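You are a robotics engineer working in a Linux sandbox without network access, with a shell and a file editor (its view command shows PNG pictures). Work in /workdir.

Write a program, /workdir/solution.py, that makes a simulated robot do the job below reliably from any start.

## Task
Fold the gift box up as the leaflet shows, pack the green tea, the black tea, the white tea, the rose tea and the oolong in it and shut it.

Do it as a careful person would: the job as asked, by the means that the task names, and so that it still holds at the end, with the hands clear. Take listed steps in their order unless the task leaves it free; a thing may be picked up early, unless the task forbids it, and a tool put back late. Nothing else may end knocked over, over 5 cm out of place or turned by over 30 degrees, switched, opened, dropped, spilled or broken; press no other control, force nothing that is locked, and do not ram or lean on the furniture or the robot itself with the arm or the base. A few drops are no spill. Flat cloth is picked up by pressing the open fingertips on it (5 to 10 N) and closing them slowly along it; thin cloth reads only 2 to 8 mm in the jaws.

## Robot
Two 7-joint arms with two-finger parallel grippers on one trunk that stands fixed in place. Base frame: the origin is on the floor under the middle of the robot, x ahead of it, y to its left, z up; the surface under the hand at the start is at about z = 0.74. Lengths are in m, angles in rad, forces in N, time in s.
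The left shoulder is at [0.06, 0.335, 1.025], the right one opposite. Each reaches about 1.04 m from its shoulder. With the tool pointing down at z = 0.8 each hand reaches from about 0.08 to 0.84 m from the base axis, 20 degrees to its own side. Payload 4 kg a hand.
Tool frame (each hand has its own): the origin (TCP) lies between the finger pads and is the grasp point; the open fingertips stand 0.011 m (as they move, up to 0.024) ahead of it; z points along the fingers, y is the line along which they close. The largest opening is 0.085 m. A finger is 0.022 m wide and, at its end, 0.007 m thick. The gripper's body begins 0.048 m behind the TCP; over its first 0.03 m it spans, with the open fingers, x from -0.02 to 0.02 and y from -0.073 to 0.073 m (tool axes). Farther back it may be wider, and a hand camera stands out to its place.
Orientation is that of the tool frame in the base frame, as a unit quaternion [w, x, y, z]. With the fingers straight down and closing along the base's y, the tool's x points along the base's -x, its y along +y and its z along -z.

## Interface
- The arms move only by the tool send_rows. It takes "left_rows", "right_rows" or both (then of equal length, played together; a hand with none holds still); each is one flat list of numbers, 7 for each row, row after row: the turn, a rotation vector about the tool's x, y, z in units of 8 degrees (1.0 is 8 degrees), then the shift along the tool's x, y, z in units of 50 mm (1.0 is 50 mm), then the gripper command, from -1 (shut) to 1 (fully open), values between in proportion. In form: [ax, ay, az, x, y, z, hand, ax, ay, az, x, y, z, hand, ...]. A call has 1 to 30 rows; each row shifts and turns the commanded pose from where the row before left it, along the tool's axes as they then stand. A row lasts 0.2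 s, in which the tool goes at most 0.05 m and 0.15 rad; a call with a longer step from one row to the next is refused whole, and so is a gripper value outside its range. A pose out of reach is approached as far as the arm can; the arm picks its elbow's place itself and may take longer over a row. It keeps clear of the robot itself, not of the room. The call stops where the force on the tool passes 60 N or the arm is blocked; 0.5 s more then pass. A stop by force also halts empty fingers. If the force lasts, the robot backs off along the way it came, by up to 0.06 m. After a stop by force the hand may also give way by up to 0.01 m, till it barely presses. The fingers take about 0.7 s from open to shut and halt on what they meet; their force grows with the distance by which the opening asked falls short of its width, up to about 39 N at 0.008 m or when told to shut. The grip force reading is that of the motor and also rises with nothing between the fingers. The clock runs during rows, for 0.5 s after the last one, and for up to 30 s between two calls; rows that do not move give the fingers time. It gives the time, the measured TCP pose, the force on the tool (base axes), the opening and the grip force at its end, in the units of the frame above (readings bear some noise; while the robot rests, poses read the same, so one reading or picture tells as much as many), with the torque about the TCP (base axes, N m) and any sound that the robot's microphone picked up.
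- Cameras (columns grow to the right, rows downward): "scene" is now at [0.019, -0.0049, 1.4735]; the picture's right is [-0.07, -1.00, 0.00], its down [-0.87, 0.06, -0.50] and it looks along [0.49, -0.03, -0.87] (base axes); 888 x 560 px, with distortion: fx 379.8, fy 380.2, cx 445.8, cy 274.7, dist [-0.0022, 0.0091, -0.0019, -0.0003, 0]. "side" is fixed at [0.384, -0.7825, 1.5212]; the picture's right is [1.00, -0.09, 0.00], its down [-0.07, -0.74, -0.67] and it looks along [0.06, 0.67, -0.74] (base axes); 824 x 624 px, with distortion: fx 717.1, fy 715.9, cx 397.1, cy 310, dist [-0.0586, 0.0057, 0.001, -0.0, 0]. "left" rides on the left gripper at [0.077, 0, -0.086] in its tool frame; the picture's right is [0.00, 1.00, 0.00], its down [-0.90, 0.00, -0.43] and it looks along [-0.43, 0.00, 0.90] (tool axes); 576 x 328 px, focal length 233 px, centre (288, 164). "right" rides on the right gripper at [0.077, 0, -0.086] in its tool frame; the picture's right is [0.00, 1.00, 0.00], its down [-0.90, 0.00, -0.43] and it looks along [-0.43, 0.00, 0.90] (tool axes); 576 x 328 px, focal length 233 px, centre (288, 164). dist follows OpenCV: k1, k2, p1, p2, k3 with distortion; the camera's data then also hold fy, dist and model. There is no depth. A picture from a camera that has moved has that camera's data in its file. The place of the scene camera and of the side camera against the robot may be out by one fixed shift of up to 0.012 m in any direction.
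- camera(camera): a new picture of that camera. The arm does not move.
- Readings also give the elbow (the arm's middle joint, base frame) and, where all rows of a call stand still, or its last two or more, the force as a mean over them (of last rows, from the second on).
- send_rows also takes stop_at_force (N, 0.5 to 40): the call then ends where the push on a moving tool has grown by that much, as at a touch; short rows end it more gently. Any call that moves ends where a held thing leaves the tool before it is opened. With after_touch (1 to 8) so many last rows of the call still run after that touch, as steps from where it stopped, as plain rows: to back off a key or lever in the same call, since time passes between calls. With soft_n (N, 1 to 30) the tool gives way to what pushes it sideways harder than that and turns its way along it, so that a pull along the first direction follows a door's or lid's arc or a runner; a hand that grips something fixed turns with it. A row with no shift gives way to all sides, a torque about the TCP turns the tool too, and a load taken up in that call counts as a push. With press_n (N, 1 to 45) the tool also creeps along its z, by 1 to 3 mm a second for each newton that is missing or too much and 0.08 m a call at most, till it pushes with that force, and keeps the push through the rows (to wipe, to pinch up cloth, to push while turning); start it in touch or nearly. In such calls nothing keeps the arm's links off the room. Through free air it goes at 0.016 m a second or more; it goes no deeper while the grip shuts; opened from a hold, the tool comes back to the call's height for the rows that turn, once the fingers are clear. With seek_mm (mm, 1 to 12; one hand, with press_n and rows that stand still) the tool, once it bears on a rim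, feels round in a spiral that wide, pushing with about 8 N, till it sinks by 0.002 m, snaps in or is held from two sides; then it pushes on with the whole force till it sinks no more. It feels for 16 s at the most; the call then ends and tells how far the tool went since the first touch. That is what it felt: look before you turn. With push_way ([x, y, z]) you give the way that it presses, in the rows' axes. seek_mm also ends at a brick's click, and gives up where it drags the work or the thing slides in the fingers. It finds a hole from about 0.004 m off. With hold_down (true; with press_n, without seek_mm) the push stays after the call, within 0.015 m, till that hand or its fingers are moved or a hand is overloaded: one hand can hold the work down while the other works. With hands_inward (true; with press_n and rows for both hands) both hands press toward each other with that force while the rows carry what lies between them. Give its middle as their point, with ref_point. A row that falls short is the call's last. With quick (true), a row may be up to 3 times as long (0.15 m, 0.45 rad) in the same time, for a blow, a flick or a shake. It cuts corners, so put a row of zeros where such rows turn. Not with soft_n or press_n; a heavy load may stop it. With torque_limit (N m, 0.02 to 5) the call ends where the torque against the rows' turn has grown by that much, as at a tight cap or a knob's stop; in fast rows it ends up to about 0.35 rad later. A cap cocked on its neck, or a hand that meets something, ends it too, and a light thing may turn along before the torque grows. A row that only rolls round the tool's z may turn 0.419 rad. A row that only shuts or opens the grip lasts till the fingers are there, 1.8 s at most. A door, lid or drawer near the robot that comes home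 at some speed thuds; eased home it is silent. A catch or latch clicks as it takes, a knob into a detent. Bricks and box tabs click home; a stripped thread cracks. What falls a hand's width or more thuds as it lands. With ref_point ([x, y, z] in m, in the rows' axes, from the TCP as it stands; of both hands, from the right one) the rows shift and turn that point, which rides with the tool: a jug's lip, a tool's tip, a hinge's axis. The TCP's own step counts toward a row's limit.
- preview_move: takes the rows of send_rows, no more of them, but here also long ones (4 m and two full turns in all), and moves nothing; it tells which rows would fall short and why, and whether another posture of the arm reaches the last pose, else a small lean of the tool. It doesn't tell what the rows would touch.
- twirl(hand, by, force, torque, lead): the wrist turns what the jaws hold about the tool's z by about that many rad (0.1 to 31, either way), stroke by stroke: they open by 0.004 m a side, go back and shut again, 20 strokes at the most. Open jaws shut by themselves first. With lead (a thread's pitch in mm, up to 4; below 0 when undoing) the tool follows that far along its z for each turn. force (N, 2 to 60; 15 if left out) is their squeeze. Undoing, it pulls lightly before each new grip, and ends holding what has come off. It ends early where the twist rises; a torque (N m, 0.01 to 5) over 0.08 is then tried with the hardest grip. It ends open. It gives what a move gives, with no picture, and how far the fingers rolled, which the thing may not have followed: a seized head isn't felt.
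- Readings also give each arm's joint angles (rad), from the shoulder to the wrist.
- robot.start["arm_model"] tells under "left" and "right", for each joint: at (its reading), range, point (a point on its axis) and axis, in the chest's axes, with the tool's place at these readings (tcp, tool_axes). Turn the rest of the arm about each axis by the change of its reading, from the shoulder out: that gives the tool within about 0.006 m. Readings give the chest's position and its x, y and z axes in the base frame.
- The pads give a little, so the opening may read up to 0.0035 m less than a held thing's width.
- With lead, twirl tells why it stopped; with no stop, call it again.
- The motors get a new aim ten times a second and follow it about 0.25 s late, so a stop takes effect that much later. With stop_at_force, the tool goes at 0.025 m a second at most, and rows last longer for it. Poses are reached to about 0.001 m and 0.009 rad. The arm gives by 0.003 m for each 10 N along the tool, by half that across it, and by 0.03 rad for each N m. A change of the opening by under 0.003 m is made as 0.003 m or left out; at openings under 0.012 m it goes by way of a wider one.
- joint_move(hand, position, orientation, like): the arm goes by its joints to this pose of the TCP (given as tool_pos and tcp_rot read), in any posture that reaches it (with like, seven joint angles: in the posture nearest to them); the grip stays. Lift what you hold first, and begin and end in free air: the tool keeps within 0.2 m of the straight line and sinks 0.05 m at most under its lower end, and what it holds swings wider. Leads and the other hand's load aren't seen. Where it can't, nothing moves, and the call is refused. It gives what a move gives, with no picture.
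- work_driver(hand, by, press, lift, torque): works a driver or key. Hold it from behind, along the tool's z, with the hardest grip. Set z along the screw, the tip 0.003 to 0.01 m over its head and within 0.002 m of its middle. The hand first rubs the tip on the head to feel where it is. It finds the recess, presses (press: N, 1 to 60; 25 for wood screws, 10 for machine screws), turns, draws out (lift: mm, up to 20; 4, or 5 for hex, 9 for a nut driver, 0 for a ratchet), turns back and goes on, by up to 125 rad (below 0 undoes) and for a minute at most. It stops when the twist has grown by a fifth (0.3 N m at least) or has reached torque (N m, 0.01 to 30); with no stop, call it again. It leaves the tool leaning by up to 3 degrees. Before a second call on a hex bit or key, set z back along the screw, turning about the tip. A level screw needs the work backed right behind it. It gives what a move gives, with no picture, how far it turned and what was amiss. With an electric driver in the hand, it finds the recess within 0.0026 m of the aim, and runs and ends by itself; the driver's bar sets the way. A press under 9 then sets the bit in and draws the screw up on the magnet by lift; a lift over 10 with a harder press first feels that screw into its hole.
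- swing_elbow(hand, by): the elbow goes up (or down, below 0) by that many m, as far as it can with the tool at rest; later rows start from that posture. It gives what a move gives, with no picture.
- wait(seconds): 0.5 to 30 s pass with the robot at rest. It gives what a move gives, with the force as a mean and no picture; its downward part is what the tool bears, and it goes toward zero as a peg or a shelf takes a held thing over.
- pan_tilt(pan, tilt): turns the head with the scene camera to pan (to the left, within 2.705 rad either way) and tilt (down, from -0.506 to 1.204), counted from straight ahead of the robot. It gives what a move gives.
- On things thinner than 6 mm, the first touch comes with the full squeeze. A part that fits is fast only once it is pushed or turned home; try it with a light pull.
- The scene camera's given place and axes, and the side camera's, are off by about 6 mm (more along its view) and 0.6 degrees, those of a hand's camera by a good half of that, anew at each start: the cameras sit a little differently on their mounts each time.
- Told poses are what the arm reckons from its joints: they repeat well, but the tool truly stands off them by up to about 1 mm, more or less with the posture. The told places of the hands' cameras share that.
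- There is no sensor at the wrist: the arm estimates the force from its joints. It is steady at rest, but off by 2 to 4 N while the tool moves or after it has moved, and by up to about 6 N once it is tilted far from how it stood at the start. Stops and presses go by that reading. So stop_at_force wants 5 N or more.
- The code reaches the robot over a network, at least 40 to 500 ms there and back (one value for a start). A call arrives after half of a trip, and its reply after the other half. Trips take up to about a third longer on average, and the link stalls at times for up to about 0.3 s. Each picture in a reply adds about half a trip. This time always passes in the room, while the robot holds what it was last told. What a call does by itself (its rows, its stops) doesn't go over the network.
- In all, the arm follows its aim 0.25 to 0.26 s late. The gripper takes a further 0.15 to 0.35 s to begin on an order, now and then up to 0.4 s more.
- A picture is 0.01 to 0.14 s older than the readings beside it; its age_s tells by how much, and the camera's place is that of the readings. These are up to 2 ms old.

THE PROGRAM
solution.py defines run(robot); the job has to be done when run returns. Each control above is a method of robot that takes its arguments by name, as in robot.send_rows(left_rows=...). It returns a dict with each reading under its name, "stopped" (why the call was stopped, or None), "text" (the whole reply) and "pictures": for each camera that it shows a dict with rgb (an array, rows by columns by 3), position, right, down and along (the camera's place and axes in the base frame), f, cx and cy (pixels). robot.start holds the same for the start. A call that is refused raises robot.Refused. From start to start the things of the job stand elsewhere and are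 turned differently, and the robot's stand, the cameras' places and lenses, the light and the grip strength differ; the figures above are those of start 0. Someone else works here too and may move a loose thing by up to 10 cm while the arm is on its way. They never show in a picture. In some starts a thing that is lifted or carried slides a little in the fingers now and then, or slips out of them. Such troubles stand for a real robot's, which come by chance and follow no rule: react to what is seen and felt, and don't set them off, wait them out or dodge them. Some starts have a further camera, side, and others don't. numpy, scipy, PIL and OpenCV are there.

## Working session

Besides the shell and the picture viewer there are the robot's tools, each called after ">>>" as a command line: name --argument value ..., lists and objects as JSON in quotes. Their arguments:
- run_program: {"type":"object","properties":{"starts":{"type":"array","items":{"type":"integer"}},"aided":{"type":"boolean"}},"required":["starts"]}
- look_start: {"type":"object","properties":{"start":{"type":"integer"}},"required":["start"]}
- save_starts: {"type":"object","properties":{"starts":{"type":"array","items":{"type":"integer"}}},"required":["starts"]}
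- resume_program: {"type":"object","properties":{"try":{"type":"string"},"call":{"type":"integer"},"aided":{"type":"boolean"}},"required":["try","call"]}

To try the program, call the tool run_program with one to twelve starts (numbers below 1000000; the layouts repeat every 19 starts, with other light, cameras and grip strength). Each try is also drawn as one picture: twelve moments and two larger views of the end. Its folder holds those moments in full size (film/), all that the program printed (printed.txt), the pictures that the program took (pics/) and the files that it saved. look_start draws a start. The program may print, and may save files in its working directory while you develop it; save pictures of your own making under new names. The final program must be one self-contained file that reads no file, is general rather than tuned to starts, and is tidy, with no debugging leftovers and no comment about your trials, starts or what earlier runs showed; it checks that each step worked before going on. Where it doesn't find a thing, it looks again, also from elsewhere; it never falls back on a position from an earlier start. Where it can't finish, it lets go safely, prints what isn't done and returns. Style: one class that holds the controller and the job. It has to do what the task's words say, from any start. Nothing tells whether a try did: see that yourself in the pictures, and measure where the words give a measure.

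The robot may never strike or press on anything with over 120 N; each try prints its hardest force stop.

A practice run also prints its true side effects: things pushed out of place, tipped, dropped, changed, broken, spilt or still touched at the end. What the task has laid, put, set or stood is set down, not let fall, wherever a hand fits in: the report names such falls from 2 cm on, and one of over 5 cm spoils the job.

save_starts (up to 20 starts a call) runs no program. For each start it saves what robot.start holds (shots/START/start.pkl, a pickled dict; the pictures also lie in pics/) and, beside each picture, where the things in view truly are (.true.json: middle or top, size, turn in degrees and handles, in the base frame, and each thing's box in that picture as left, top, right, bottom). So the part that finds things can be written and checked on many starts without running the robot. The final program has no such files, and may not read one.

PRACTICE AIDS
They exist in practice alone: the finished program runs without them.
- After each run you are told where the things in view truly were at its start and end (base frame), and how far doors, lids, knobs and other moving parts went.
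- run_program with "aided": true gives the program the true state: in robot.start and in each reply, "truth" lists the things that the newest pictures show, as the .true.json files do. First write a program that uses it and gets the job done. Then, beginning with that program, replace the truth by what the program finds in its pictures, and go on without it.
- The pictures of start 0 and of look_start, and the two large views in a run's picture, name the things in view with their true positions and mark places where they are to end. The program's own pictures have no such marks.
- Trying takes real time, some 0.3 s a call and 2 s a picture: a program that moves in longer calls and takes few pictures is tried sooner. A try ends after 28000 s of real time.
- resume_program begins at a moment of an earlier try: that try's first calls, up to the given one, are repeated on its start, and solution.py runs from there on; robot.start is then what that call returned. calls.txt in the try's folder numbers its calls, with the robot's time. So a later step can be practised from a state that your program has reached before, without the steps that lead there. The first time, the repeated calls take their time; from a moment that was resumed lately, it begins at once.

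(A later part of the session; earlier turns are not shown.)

>>> run_program --starts '[69,70,71,72,73,74]'

```text
start 69: the program ran to its end; ended at 711 s after 389 calls; force stops 0; side effects: none; picture: runs/116_start69/film.png
truly, at the start (base frame, m): gift box middle [0.471, -0.014, 0.741], turned -84.0 degrees; green tea middle [0.501, 0.21, 0.748], turned 168.0 degrees; gift box inside top [0.473, -0.014, 0.743], turned -84.0 degrees; black tea middle [0.411, 0.303, 0.748], turned -75.0 degrees; white tea middle [0.583, 0.335, 0.748], turned 116.0 degrees; rose tea middle [0.588, -0.208, 0.748], turned -134.0 degrees; oolong middle [0.475, -0.318, 0.748], turned -174.0 degrees; gift box left side middle [0.46, 0.099, 0.741], turned to 0.0 degrees (shut 90.0, open 0.0); gift box left back ear middle [0.562, 0.109, 0.741], turned to 0.0 degrees (shut 90.0, open 0.0); gift box right side middle [0.482, -0.126, 0.741], turned to 0.0 degrees (shut 90.0, open 0.0); gift box right front ear middle [0.378, -0.137, 0.741], turned to -0.0 degrees (shut 90.0, open 0.0); gift box left front ear middle [0.355, 0.088, 0.741], turned to -0.0 degrees (shut 90.0, open 0.0); gift box front wall middle [0.368, -0.024, 0.741], turned to -0.0 degrees (shut 90.0, open 0.0); gift box left lid wing middle [0.664, 0.109, 0.741], turned to 0.0 degrees (shut 90.0, open 0.0); gift box wall top middle [0.344, -0.027, 0.741], turned to -0.0 degrees (shut 90.0, open 0.0); gift box right back ear middle [0.584, -0.116, 0.741], turned to 0.0 degrees (shut 90.0, open 0.0)
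truly, at the end (base frame, m): gift box middle [0.418, -0.055, 0.741], turned -90.0 degrees; green tea middle [0.421, -0.055, 0.751], turned -180.0 degrees; gift box inside top [0.42, -0.055, 0.743], turned -90.0 degrees; black tea middle [0.451, -0.002, 0.751], turned -90.0 degrees; white tea middle [0.389, -0.001, 0.751], turned 90.0 degrees; rose tea middle [0.451, -0.108, 0.751], turned 0.0 degrees; oolong middle [0.389, -0.11, 0.751], turned -180.0 degrees; gift box right lid wing middle [0.422, -0.143, 0.769], turned to 88.8 degrees (shut 90.0, open 0.0); gift box left lid wing middle [0.422, 0.032, 0.769], turned to 88.0 degrees (shut 90.0, open 0.0); gift box right side middle [0.418, -0.147, 0.763], turned to 90.1 degrees (shut 90.0, open 0.0); gift box left side middle [0.418, 0.036, 0.763], turned to 90.1 degrees (shut 90.0, open 0.0); gift box right back ear middle [0.496, -0.123, 0.763], turned to 89.3 degrees (shut 90.0, open 0.0); gift box left back ear middle [0.497, 0.012, 0.763], turned to 89.3 degrees (shut 90.0, open 0.0); gift box right front ear middle [0.339, -0.12, 0.763], turned to 89.5 degrees (shut 90.0, open 0.0); gift box left front ear middle [0.34, 0.009, 0.763], turned to 89.5 degrees (shut 90.0, open 0.0); gift box lid middle [0.425, -0.055, 0.785], turned to 92.5 degrees (shut 90.0, open 0.0)
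truly, parts that move: gift box left side turns from 90 (shut) to 0 (open) degrees: 0 at the start, 0 to 149.3 on the way, 90.1 at the end; gift box left back ear turns from 90 (shut) to 0 (open) degrees: 0 at the start, -38.6 to 164.6 on the way, 89.3 at the end; gift box right side turns from 90 (shut) to 0 (open) degrees: 0 at the start, 0 to 151.1 on the way, 90.1 at the end; gift box right front ear turns from 90 (shut) to 0 (open) degrees: -0 at the start, -45.7 to 161.1 on the way, 89.5 at the end; gift box left front ear turns from 90 (shut) to 0 (open) degrees: -0 at the start, -38.6 to 162.9 on the way, 89.5 at the end; gift box front wall turns from 90 (shut) to 0 (open) degrees: -0 at the start, -0 to 90.6 on the way, 89.3 at the end; gift box left lid wing turns from 90 (shut) to 0 (open) degrees: 0 at the start, 0 to 153.6 on the way, 88 at the end; gift box wall top turns from 90 (shut) to 0 (open) degrees: -0 at the start, -0 to 98.5 on the way, 93.3 at the end
The box is folded, packed and shut.

start 70: the program ran to its end; ended at 743 s after 402 calls; force stops 0; side effects: none; picture: runs/116_start70/film.png
truly, at the start (base frame, m): gift box middle [0.57, -0.022, 0.741], turned -59.0 degrees; green tea middle [0.402, 0.208, 0.748], turned 24.0 degrees; gift box inside top [0.572, -0.021, 0.743], turned -59.0 degrees; black tea middle [0.506, 0.18, 0.748], turned -114.0 degrees; white tea middle [0.541, 0.363, 0.748], turned 116.0 degrees; rose tea middle [0.693, -0.244, 0.748], turned 160.0 degrees; oolong middle [0.472, -0.256, 0.748], turned -156.0 degrees; gift box right front ear middle [0.537, -0.172, 0.741], turned to -0.0 degrees (shut 90.0, open 0.0); gift box front wall middle [0.482, -0.074, 0.741], turned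 to -0.0 degrees (shut 90.0, open 0.0); gift box wall top middle [0.46, -0.087, 0.741], turned to -0.0 degrees (shut 90.0, open 0.0); gift box inner wall middle [0.439, -0.099, 0.741], turned to 0.0 degrees (shut 90.0, open 0.0); gift box right side middle [0.628, -0.119, 0.741], turned to 0.0 degrees (shut 90.0, open 0.0); gift box left back ear middle [0.601, 0.128, 0.741], turned to 0.0 degrees (shut 90.0, open 0.0); gift box left side middle [0.513, 0.076, 0.741], turned to 0.0 degrees (shut 90.0, open 0.0); gift box left front ear middle [0.422, 0.022, 0.741], turned to -0.0 degrees (shut 90.0, open 0.0); gift box right back ear middle [0.716, -0.066, 0.741], turned to 0.0 degrees (shut 90.0, open 0.0)
truly, at the end (base frame, m): gift box middle [0.417, -0.054, 0.741], turned -90.0 degrees; green tea middle [0.421, -0.054, 0.751], turned 1.0 degrees; gift box inside top [0.419, -0.054, 0.743], turned -90.0 degrees; black tea middle [0.45, -0.001, 0.751], turned -89.0 degrees; white tea middle [0.388, -0.001, 0.751], turned 91.0 degrees; rose tea middle [0.452, -0.107, 0.751], turned -179.0 degrees; oolong middle [0.389, -0.108, 0.751], turned -179.0 degrees; gift box left lid wing middle [0.421, 0.034, 0.768], turned to 88.0 degrees (shut 90.0, open 0.0); gift box left side middle [0.417, 0.038, 0.763], turned to 89.7 degrees (shut 90.0, open 0.0); gift box right lid wing middle [0.422, -0.141, 0.768], turned to 89.4 degrees (shut 90.0, open 0.0); gift box right side middle [0.417, -0.146, 0.763], turned to 89.6 degrees (shut 90.0, open 0.0); gift box left back ear middle [0.495, 0.014, 0.763], turned to 89.3 degrees (shut 90.0, open 0.0); gift box right back ear middle [0.496, -0.121, 0.763], turned to 89.3 degrees (shut 90.0, open 0.0); gift box left front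 ear middle [0.338, 0.01, 0.763], turned to 89.5 degrees (shut 90.0, open 0.0); gift box right front ear middle [0.339, -0.119, 0.763], turned to 89.5 degrees (shut 90.0, open 0.0); gift box lid middle [0.424, -0.054, 0.784], turned to 93.3 degrees (shut 90.0, open 0.0)
truly, parts that move: gift box right front ear turns from 90 (shut) to 0 (open) degrees: -0 at the start, -36.9 to 168.6 on the way, 89.5 at the end; gift box front wall turns from 90 (shut) to 0 (open) degrees: -0 at the start, -0 to 90.7 on the way, 89.3 at the end; gift box wall top turns from 90 (shut) to 0 (open) degrees: -0 at the start, -0 to 98.8 on the way, 92.8 at the end; gift box inner wall turns from 90 (shut) to 0 (open) degrees: 0 at the start, 0 to 108.8 on the way, 86.2 at the end; gift box right side turns from 90 (shut) to 0 (open) degrees: 0 at the start, 0 to 148.8 on the way, 89.6 at the end; gift box left back ear turns from 90 (shut) to 0 (open) degrees: 0 at the start, -42.9 to 165.3 on the way, 89.3 at the end; gift box left side turns from 90 (shut) to 0 (open) degrees: 0 at the start, 0 to 150.4 on the way, 89.7 at the end; gift box left front ear turns from 90 (shut) to 0 (open) degrees: -0 at the start, -42.9 to 168.5 on the way, 89.5 at the end
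The box is folded, packed and shut.

start 71: the program ran to its end; ended at 803 s after 383 calls; force stops 0; side effects: none; picture: runs/116_start71/film.png
truly, at the start (base frame, m): gift box middle [0.509, -0.079, 0.741], turned -70.0 degrees; green tea middle [0.389, 0.137, 0.748], turned -101.0 degrees; gift box inside top [0.511, -0.078, 0.743], turned -70.0 degrees; black tea middle [0.615, 0.236, 0.748], turned 62.0 degrees; white tea middle [0.449, 0.278, 0.748], turned -16.0 degrees; rose tea middle [0.41, -0.363, 0.748], turned 94.0 degrees; oolong middle [0.49, -0.346, 0.748], turned 177.0 degrees; gift box left back ear middle [0.567, 0.062, 0.741], turned to 0.0 degrees (shut 90.0, open 0.0); gift box left side middle [0.471, 0.028, 0.741], turned to 0.0 degrees (shut 90.0, open 0.0); gift box right side middle [0.547, -0.185, 0.741], turned to 0.0 degrees (shut 90.0, open 0.0); gift box right front ear middle [0.448, -0.221, 0.741], turned to -0.0 degrees (shut 90.0, open 0.0); gift box left lid wing middle [0.666, 0.088, 0.741], turned to 0.0 degrees (shut 90.0, open 0.0); gift box right back ear middle [0.644, -0.15, 0.741], turned to 0.0 degrees (shut 90.0, open 0.0); gift box back wall middle [0.606, -0.044, 0.741], turned to -0.0 degrees (shut 90.0, open 0.0); gift box left front ear middle [0.372, -0.008, 0.741], turned to -0.0 degrees (shut 90.0, open 0.0); gift box lid middle [0.698, -0.01, 0.741], turned to 0.0 degrees (shut 90.0, open 0.0)
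truly, at the end (base frame, m): gift box middle [0.417, -0.054, 0.741], turned -90.0 degrees; green tea middle [0.421, -0.053, 0.751], turned -90.0 degrees; gift box inside top [0.419, -0.054, 0.743], turned -90.0 degrees; black tea middle [0.451, 0.0, 0.751], turned 90.0 degrees; white tea middle [0.389, 0.0, 0.751], turned 0.0 degrees; rose tea middle [0.451, -0.107, 0.751], turned 90.0 degrees; oolong middle [0.39, -0.108, 0.751], turned 180.0 degrees; gift box left lid wing middle [0.422, 0.034, 0.768], turned to 88.9 degrees (shut 90.0, open 0.0); gift box left side middle [0.417, 0.038, 0.763], turned to 89.2 degrees (shut 90.0, open 0.0); gift box right lid wing middle [0.421, -0.141, 0.768], turned to 87.9 degrees (shut 90.0, open 0.0); gift box right side middle [0.417, -0.145, 0.763], turned to 89.2 degrees (shut 90.0, open 0.0); gift box left back ear middle [0.496, 0.014, 0.763], turned to 89.3 degrees (shut 90.0, open 0.0); gift box right back ear middle [0.496, -0.121, 0.763], turned to 89.3 degrees (shut 90.0, open 0.0); gift box left front ear middle [0.339, 0.011, 0.763], turned to 89.5 degrees (shut 90.0, open 0.0); gift box right front ear middle [0.339, -0.118, 0.763], turned to 89.5 degrees (shut 90.0, open 0.0); gift box lid middle [0.424, -0.054, 0.785], turned to 92.8 degrees (shut 90.0, open 0.0)
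truly, parts that move: gift box left back ear turns from 90 (shut) to 0 (open) degrees: 0 at the start, -53 to 163.9 on the way, 89.3 at the end; gift box left side turns from 90 (shut) to 0 (open) degrees: 0 at the start, 0 to 153.1 on the way, 89.2 at the end; gift box right side turns from 90 (shut) to 0 (open) degrees: 0 at the start, 0 to 146.8 on the way, 89.2 at the end; gift box right front ear turns from 90 (shut) to 0 (open) degrees: -0 at the start, -28.6 to 169.5 on the way, 89.5 at the end; gift box left lid wing turns from 90 (shut) to 0 (open) degrees: 0 at the start, 0 to 155.1 on the way, 88.9 at the end; gift box right back ear turns from 90 (shut) to 0 (open) degrees: 0 at the start, -28.5 to 166.4 on the way, 89.3 at the end; gift box back wall turns from 90 (shut) to 0 (open) degrees: -0 at the start, -0.1 to 90.7 on the way, 87 at the end; gift box left front ear turns from 90 (shut) to 0 (open) degrees: -0 at the start, -53 to 172 on the way, 89.5 at the end
The box is folded, packed and shut.

start 72: the program ran to its end; ended at 710 s after 429 calls; force stops 0; side effects: none; picture: runs/116_start72/film.png
truly, at the start (base frame, m): gift box middle [0.473, 0.062, 0.741], turned -115.0 degrees; green tea middle [0.31, 0.189, 0.748], turned 68.0 degrees; gift box inside top [0.475, 0.061, 0.743], turned -115.0 degrees; black tea middle [0.372, 0.278, 0.748], turned -1.0 degrees; white tea middle [0.63, 0.269, 0.748], turned 115.0 degrees; rose tea middle [0.376, -0.242, 0.748], turned 9.0 degrees; oolong middle [0.477, -0.191, 0.748], turned -27.0 degrees; gift box left front ear middle [0.425, 0.209, 0.741], turned to -0.0 degrees (shut 90.0, open 0.0); gift box left side middle [0.521, 0.165, 0.741], turned to 0.0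 degrees (shut 90.0, open 0.0); gift box right back ear middle [0.519, -0.084, 0.741], turned to 0.0 degrees (shut 90.0, open 0.0); gift box right side middle [0.426, -0.041, 0.741], turned to 0.0 degrees (shut 90.0, open 0.0); gift box wall top middle [0.357, 0.116, 0.741], turned to -0.0 degrees (shut 90.0, open 0.0); gift box front wall middle [0.38, 0.105, 0.741], turned to -0.0 degrees (shut 90.0, open 0.0); gift box inner wall middle [0.335, 0.126, 0.741], turned to 0.0 degrees (shut 90.0, open 0.0); gift box right lid wing middle [0.615, -0.118, 0.741], turned to 0.0 degrees (shut 90.0, open 0.0); gift box right front ear middle [0.33, 0.004, 0.741], turned to -0.0 degrees (shut 90.0, open 0.0)
truly, at the end (base frame, m): gift box middle [0.417, -0.056, 0.741], turned -90.0 degrees; green tea middle [0.421, -0.056, 0.751], turned 90.0 degrees; gift box inside top [0.419, -0.056, 0.743], turned -90.0 degrees; black tea middle [0.451, -0.003, 0.751], turned 0.0 degrees; white tea middle [0.389, -0.002, 0.751], turned 90.0 degrees; rose tea middle [0.452, -0.109, 0.751], turned 1.0 degrees; oolong middle [0.389, -0.109, 0.751], turned 1.0 degrees; gift box right lid wing middle [0.422, -0.144, 0.768], turned to 87.8 degrees (shut 90.0, open 0.0); gift box right side middle [0.418, -0.148, 0.763], turned to 89.6 degrees (shut 90.0, open 0.0); gift box left lid wing middle [0.421, 0.031, 0.768], turned to 89.2 degrees (shut 90.0, open 0.0); gift box left side middle [0.417, 0.036, 0.763], turned to 89.6 degrees (shut 90.0, open 0.0); gift box right back ear middle [0.496, -0.123, 0.763], turned to 89.3 degrees (shut 90.0, open 0.0); gift box left back ear middle [0.496, 0.012, 0.763], turned to 89.3 degrees (shut 90.0, open 0.0); gift box right front ear middle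 [0.339, -0.121, 0.763], turned to 89.5 degrees (shut 90.0, open 0.0); gift box left front ear middle [0.339, 0.008, 0.763], turned to 89.5 degrees (shut 90.0, open 0.0); gift box lid middle [0.425, -0.056, 0.784], turned to 93.1 degrees (shut 90.0, open 0.0)
truly, parts that move: gift box left front ear turns from 90 (shut) to 0 (open) degrees: -0 at the start, -50.6 to 165.1 on the way, 89.5 at the end; gift box left side turns from 90 (shut) to 0 (open) degrees: 0 at the start, 0 to 152.4 on the way, 89.6 at the end; gift box right back ear turns from 90 (shut) to 0 (open) degrees: 0 at the start, -47.1 to 166.3 on the way, 89.3 at the end; gift box right side turns from 90 (shut) to 0 (open) degrees: 0 at the start, 0 to 151.4 on the way, 89.6 at the end; gift box wall top turns from 90 (shut) to 0 (open) degrees: -0 at the start, -0 to 98 on the way, 92.8 at the end; gift box front wall turns from 90 (shut) to 0 (open) degrees: -0 at the start, -0 to 90.6 on the way, 89.3 at the end; gift box inner wall turns from 90 (shut) to 0 (open) degrees: 0 at the start, 0 to 109.2 on the way, 86.3 at the end; gift box right lid wing turns from 90 (shut) to 0 (open) degrees: 0 at the start, 0 to 153.5 on the way, 87.8 at the end
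The box is folded, packed and shut.

start 73: the program ran to its end; ended at 674 s after 383 calls; force stops 0; side effects: none; picture: runs/116_start73/film.png
truly, at the start (base frame, m): gift box middle [0.452, 0.014, 0.741], turned -92.0 degrees; green tea middle [0.455, 0.45, 0.748], turned 97.0 degrees; gift box inside top [0.454, 0.014, 0.743], turned -92.0 degrees; black tea middle [0.587, 0.334, 0.748], turned 130.0 degrees; white tea middle [0.47, 0.315, 0.748], turned 82.0 degrees; rose tea middle [0.53, -0.178, 0.748], turned 47.0 degrees; oolong middle [0.521, -0.257, 0.748], turned -140.0 degrees; gift box right back ear middle [0.55, -0.103, 0.741], turned to 0.0 degrees (shut 90.0, open 0.0); gift box right side middle [0.447, -0.099, 0.741], turned to 0.0 degrees (shut 90.0, open 0.0); gift box right lid wing middle [0.652, -0.098, 0.741], turned to 0.0 degrees (shut 90.0, open 0.0); gift box back wall middle [0.555, 0.009, 0.741], turned to -0.0 degrees (shut 90.0, open 0.0); gift box left side middle [0.457, 0.127, 0.741], turned to 0.0 degrees (shut 90.0, open 0.0); gift box lid middle [0.653, 0.005, 0.741], turned to 0.0 degrees (shut 90.0, open 0.0); gift box right front ear middle [0.342, -0.095, 0.741], turned to -0.0 degrees (shut 90.0, open 0.0); gift box left back ear middle [0.559, 0.122, 0.741], turned to 0.0 degrees (shut 90.0, open 0.0); gift box left front ear middle [0.351, 0.131, 0.741], turned to -0.0 degrees (shut 90.0, open 0.0)
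truly, at the end (base frame, m): gift box middle [0.414, -0.055, 0.741], turned -90.0 degrees; green tea middle [0.417, -0.055, 0.751], turned 91.0 degrees; gift box inside top [0.416, -0.055, 0.743], turned -90.0 degrees; black tea middle [0.447, -0.003, 0.751], turned 90.0 degrees; white tea middle [0.385, 0.001, 0.751], turned 91.0 degrees; rose tea middle [0.448, -0.107, 0.751], turned -180.0 degrees; oolong middle [0.385, -0.109, 0.751], turned -179.0 degrees; gift box left lid wing middle [0.419, 0.033, 0.769], turned to 87.7 degrees (shut 90.0, open 0.0); gift box right lid wing middle [0.418, -0.142, 0.769], turned to 89.1 degrees (shut 90.0, open 0.0); gift box left side middle [0.414, 0.037, 0.763], turned to 89.2 degrees (shut 90.0, open 0.0); gift box right side middle [0.414, -0.147, 0.763], turned to 89.2 degrees (shut 90.0, open 0.0); gift box left back ear middle [0.493, 0.012, 0.763], turned to 89.5 degrees (shut 90.0, open 0.0); gift box right back ear middle [0.493, -0.122, 0.763], turned to 89.6 degrees (shut 90.0, open 0.0); gift box left front ear middle [0.336, 0.01, 0.763], turned to 89.5 degrees (shut 90.0, open 0.0); gift box right front ear middle [0.336, -0.12, 0.763], turned to 89.5 degrees (shut 90.0, open 0.0); gift box lid middle [0.421, -0.055, 0.785], turned to 92.6 degrees (shut 90.0, open 0.0)
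truly, parts that move: gift box right back ear turns from 90 (shut) to 0 (open) degrees: 0 at the start, -56.3 to 165.7 on the way, 89.6 at the end; gift box right side turns from 90 (shut) to 0 (open) degrees: 0 at the start, 0 to 154 on the way, 89.2 at the end; gift box right lid wing turns from 90 (shut) to 0 (open) degrees: 0 at the start, 0 to 155.6 on the way, 89.1 at the end; gift box back wall turns from 90 (shut) to 0 (open) degrees: -0 at the start, -0.1 to 90.7 on the way, 87 at the end; gift box left side turns from 90 (shut) to 0 (open) degrees: 0 at the start, 0 to 149.6 on the way, 89.2 at the end; gift box lid turns from 90 (shut) to 0 (open) degrees: 0 at the start, -0.1 to 92.6 on the way, 92.6 at the end; gift box right front ear turns from 90 (shut) to 0 (open) degrees: -0 at the start, -56.3 to 171.6 on the way, 89.5 at the end; gift box left back ear turns from 90 (shut) to 0 (open) degrees: 0 at the start, -39.7 to 165 on the way, 89.5 at the end
The box is folded, packed and shut.

start 74: the program ran to its end; ended at 808 s after 445 calls; force stops 0; side effects: none; picture: runs/116_start74/film.png
truly, at the start (base frame, m): gift box middle [0.527, 0.014, 0.741], turned -114.0 degrees; green tea middle [0.424, 0.232, 0.748], turned 153.0 degrees; gift box inside top [0.528, 0.013, 0.743], turned -114.0 degrees; black tea middle [0.647, 0.199, 0.748], turned 10.0 degrees; white tea middle [0.309, 0.211, 0.748], turned 162.0 degrees; rose tea middle [0.318, -0.223, 0.748], turned 98.0 degrees; oolong middle [0.488, -0.233, 0.748], turned 134.0 degrees; gift box right back ear middle [0.574, -0.131, 0.741], turned to 0.0 degrees (shut 90.0, open 0.0); gift box right side middle [0.48, -0.089, 0.741], turned to 0.0 degrees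 (shut 90.0, open 0.0); gift box left front ear middle [0.477, 0.16, 0.741], turned to -0.0 degrees (shut 90.0, open 0.0); gift box inner wall middle [0.388, 0.077, 0.741], turned to 0.0 degrees (shut 90.0, open 0.0); gift box wall top middle [0.41, 0.067, 0.741], turned to -0.0 degrees (shut 90.0, open 0.0); gift box right lid wing middle [0.67, -0.164, 0.741], turned to 0.0 degrees (shut 90.0, open 0.0); gift box front wall middle [0.433, 0.057, 0.741], turned to -0.0 degrees (shut 90.0, open 0.0); gift box right front ear middle [0.384, -0.045, 0.741], turned to -0.0 degrees (shut 90.0, open 0.0); gift box left side middle [0.573, 0.117, 0.741], turned to 0.0 degrees (shut 90.0, open 0.0)
truly, at the end (base frame, m): gift box middle [0.416, -0.056, 0.741], turned -90.0 degrees; green tea middle [0.42, -0.057, 0.751], turned -180.0 degrees; gift box inside top [0.418, -0.056, 0.743], turned -90.0 degrees; black tea middle [0.448, -0.003, 0.751], turned 1.0 degrees; white tea middle [0.389, -0.003, 0.751], turned -179.0 degrees; rose tea middle [0.45, -0.108, 0.751], turned 90.0 degrees; oolong middle [0.387, -0.108, 0.751], turned -179.0 degrees; gift box left lid wing middle [0.42, 0.031, 0.768], turned to 88.6 degrees (shut 90.0, open 0.0); gift box right lid wing middle [0.421, -0.143, 0.768], turned to 89.7 degrees (shut 90.0, open 0.0); gift box right side middle [0.416, -0.148, 0.763], turned to 89.4 degrees (shut 90.0, open 0.0); gift box left side middle [0.416, 0.036, 0.763], turned to 89.4 degrees (shut 90.0, open 0.0); gift box left back ear middle [0.494, 0.012, 0.763], turned to 89.3 degrees (shut 90.0, open 0.0); gift box right back ear middle [0.495, -0.123, 0.763], turned to 89.3 degrees (shut 90.0, open 0.0); gift box right front ear middle [0.338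, -0.121, 0.763], turned to 89.5 degrees (shut 90.0, open 0.0); gift box left front ear middle [0.338, 0.008, 0.763], turned to 89.5 degrees (shut 90.0, open 0.0); gift box lid middle [0.423, -0.056, 0.785], turned to 92.7 degrees (shut 90.0, open 0.0)
truly, parts that move: gift box right back ear turns from 90 (shut) to 0 (open) degrees: 0 at the start, -48 to 166.4 on the way, 89.3 at the end; gift box right side turns from 90 (shut) to 0 (open) degrees: 0 at the start, -0.1 to 151.7 on the way, 89.4 at the end; gift box left front ear turns from 90 (shut) to 0 (open) degrees: -0 at the start, -45.3 to 168.5 on the way, 89.5 at the end; gift box inner wall turns from 90 (shut) to 0 (open) degrees: 0 at the start, 0 to 108.7 on the way, 87.2 at the end; gift box wall top turns from 90 (shut) to 0 (open) degrees: -0 at the start, -0 to 98.3 on the way, 91.9 at the end; gift box right lid wing turns from 90 (shut) to 0 (open) degrees: 0 at the start, 0 to 156.5 on the way, 89.7 at the end; gift box front wall turns from 90 (shut) to 0 (open) degrees: -0 at the start, -0 to 90.6 on the way, 89.3 at the end; gift box right front ear turns from 90 (shut) to 0 (open) degrees: -0 at the start, -48 to 169.4 on the way, 89.5 at the end
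pack the white tea: stopped in row 10 (left hand): the held thing left the tool; the commanded pose is now the measured one
The box is folded, packed and shut.
```

```bash
cd /workdir && cmp solution.py v/sol_116.py && echo same
```

```text
same
```

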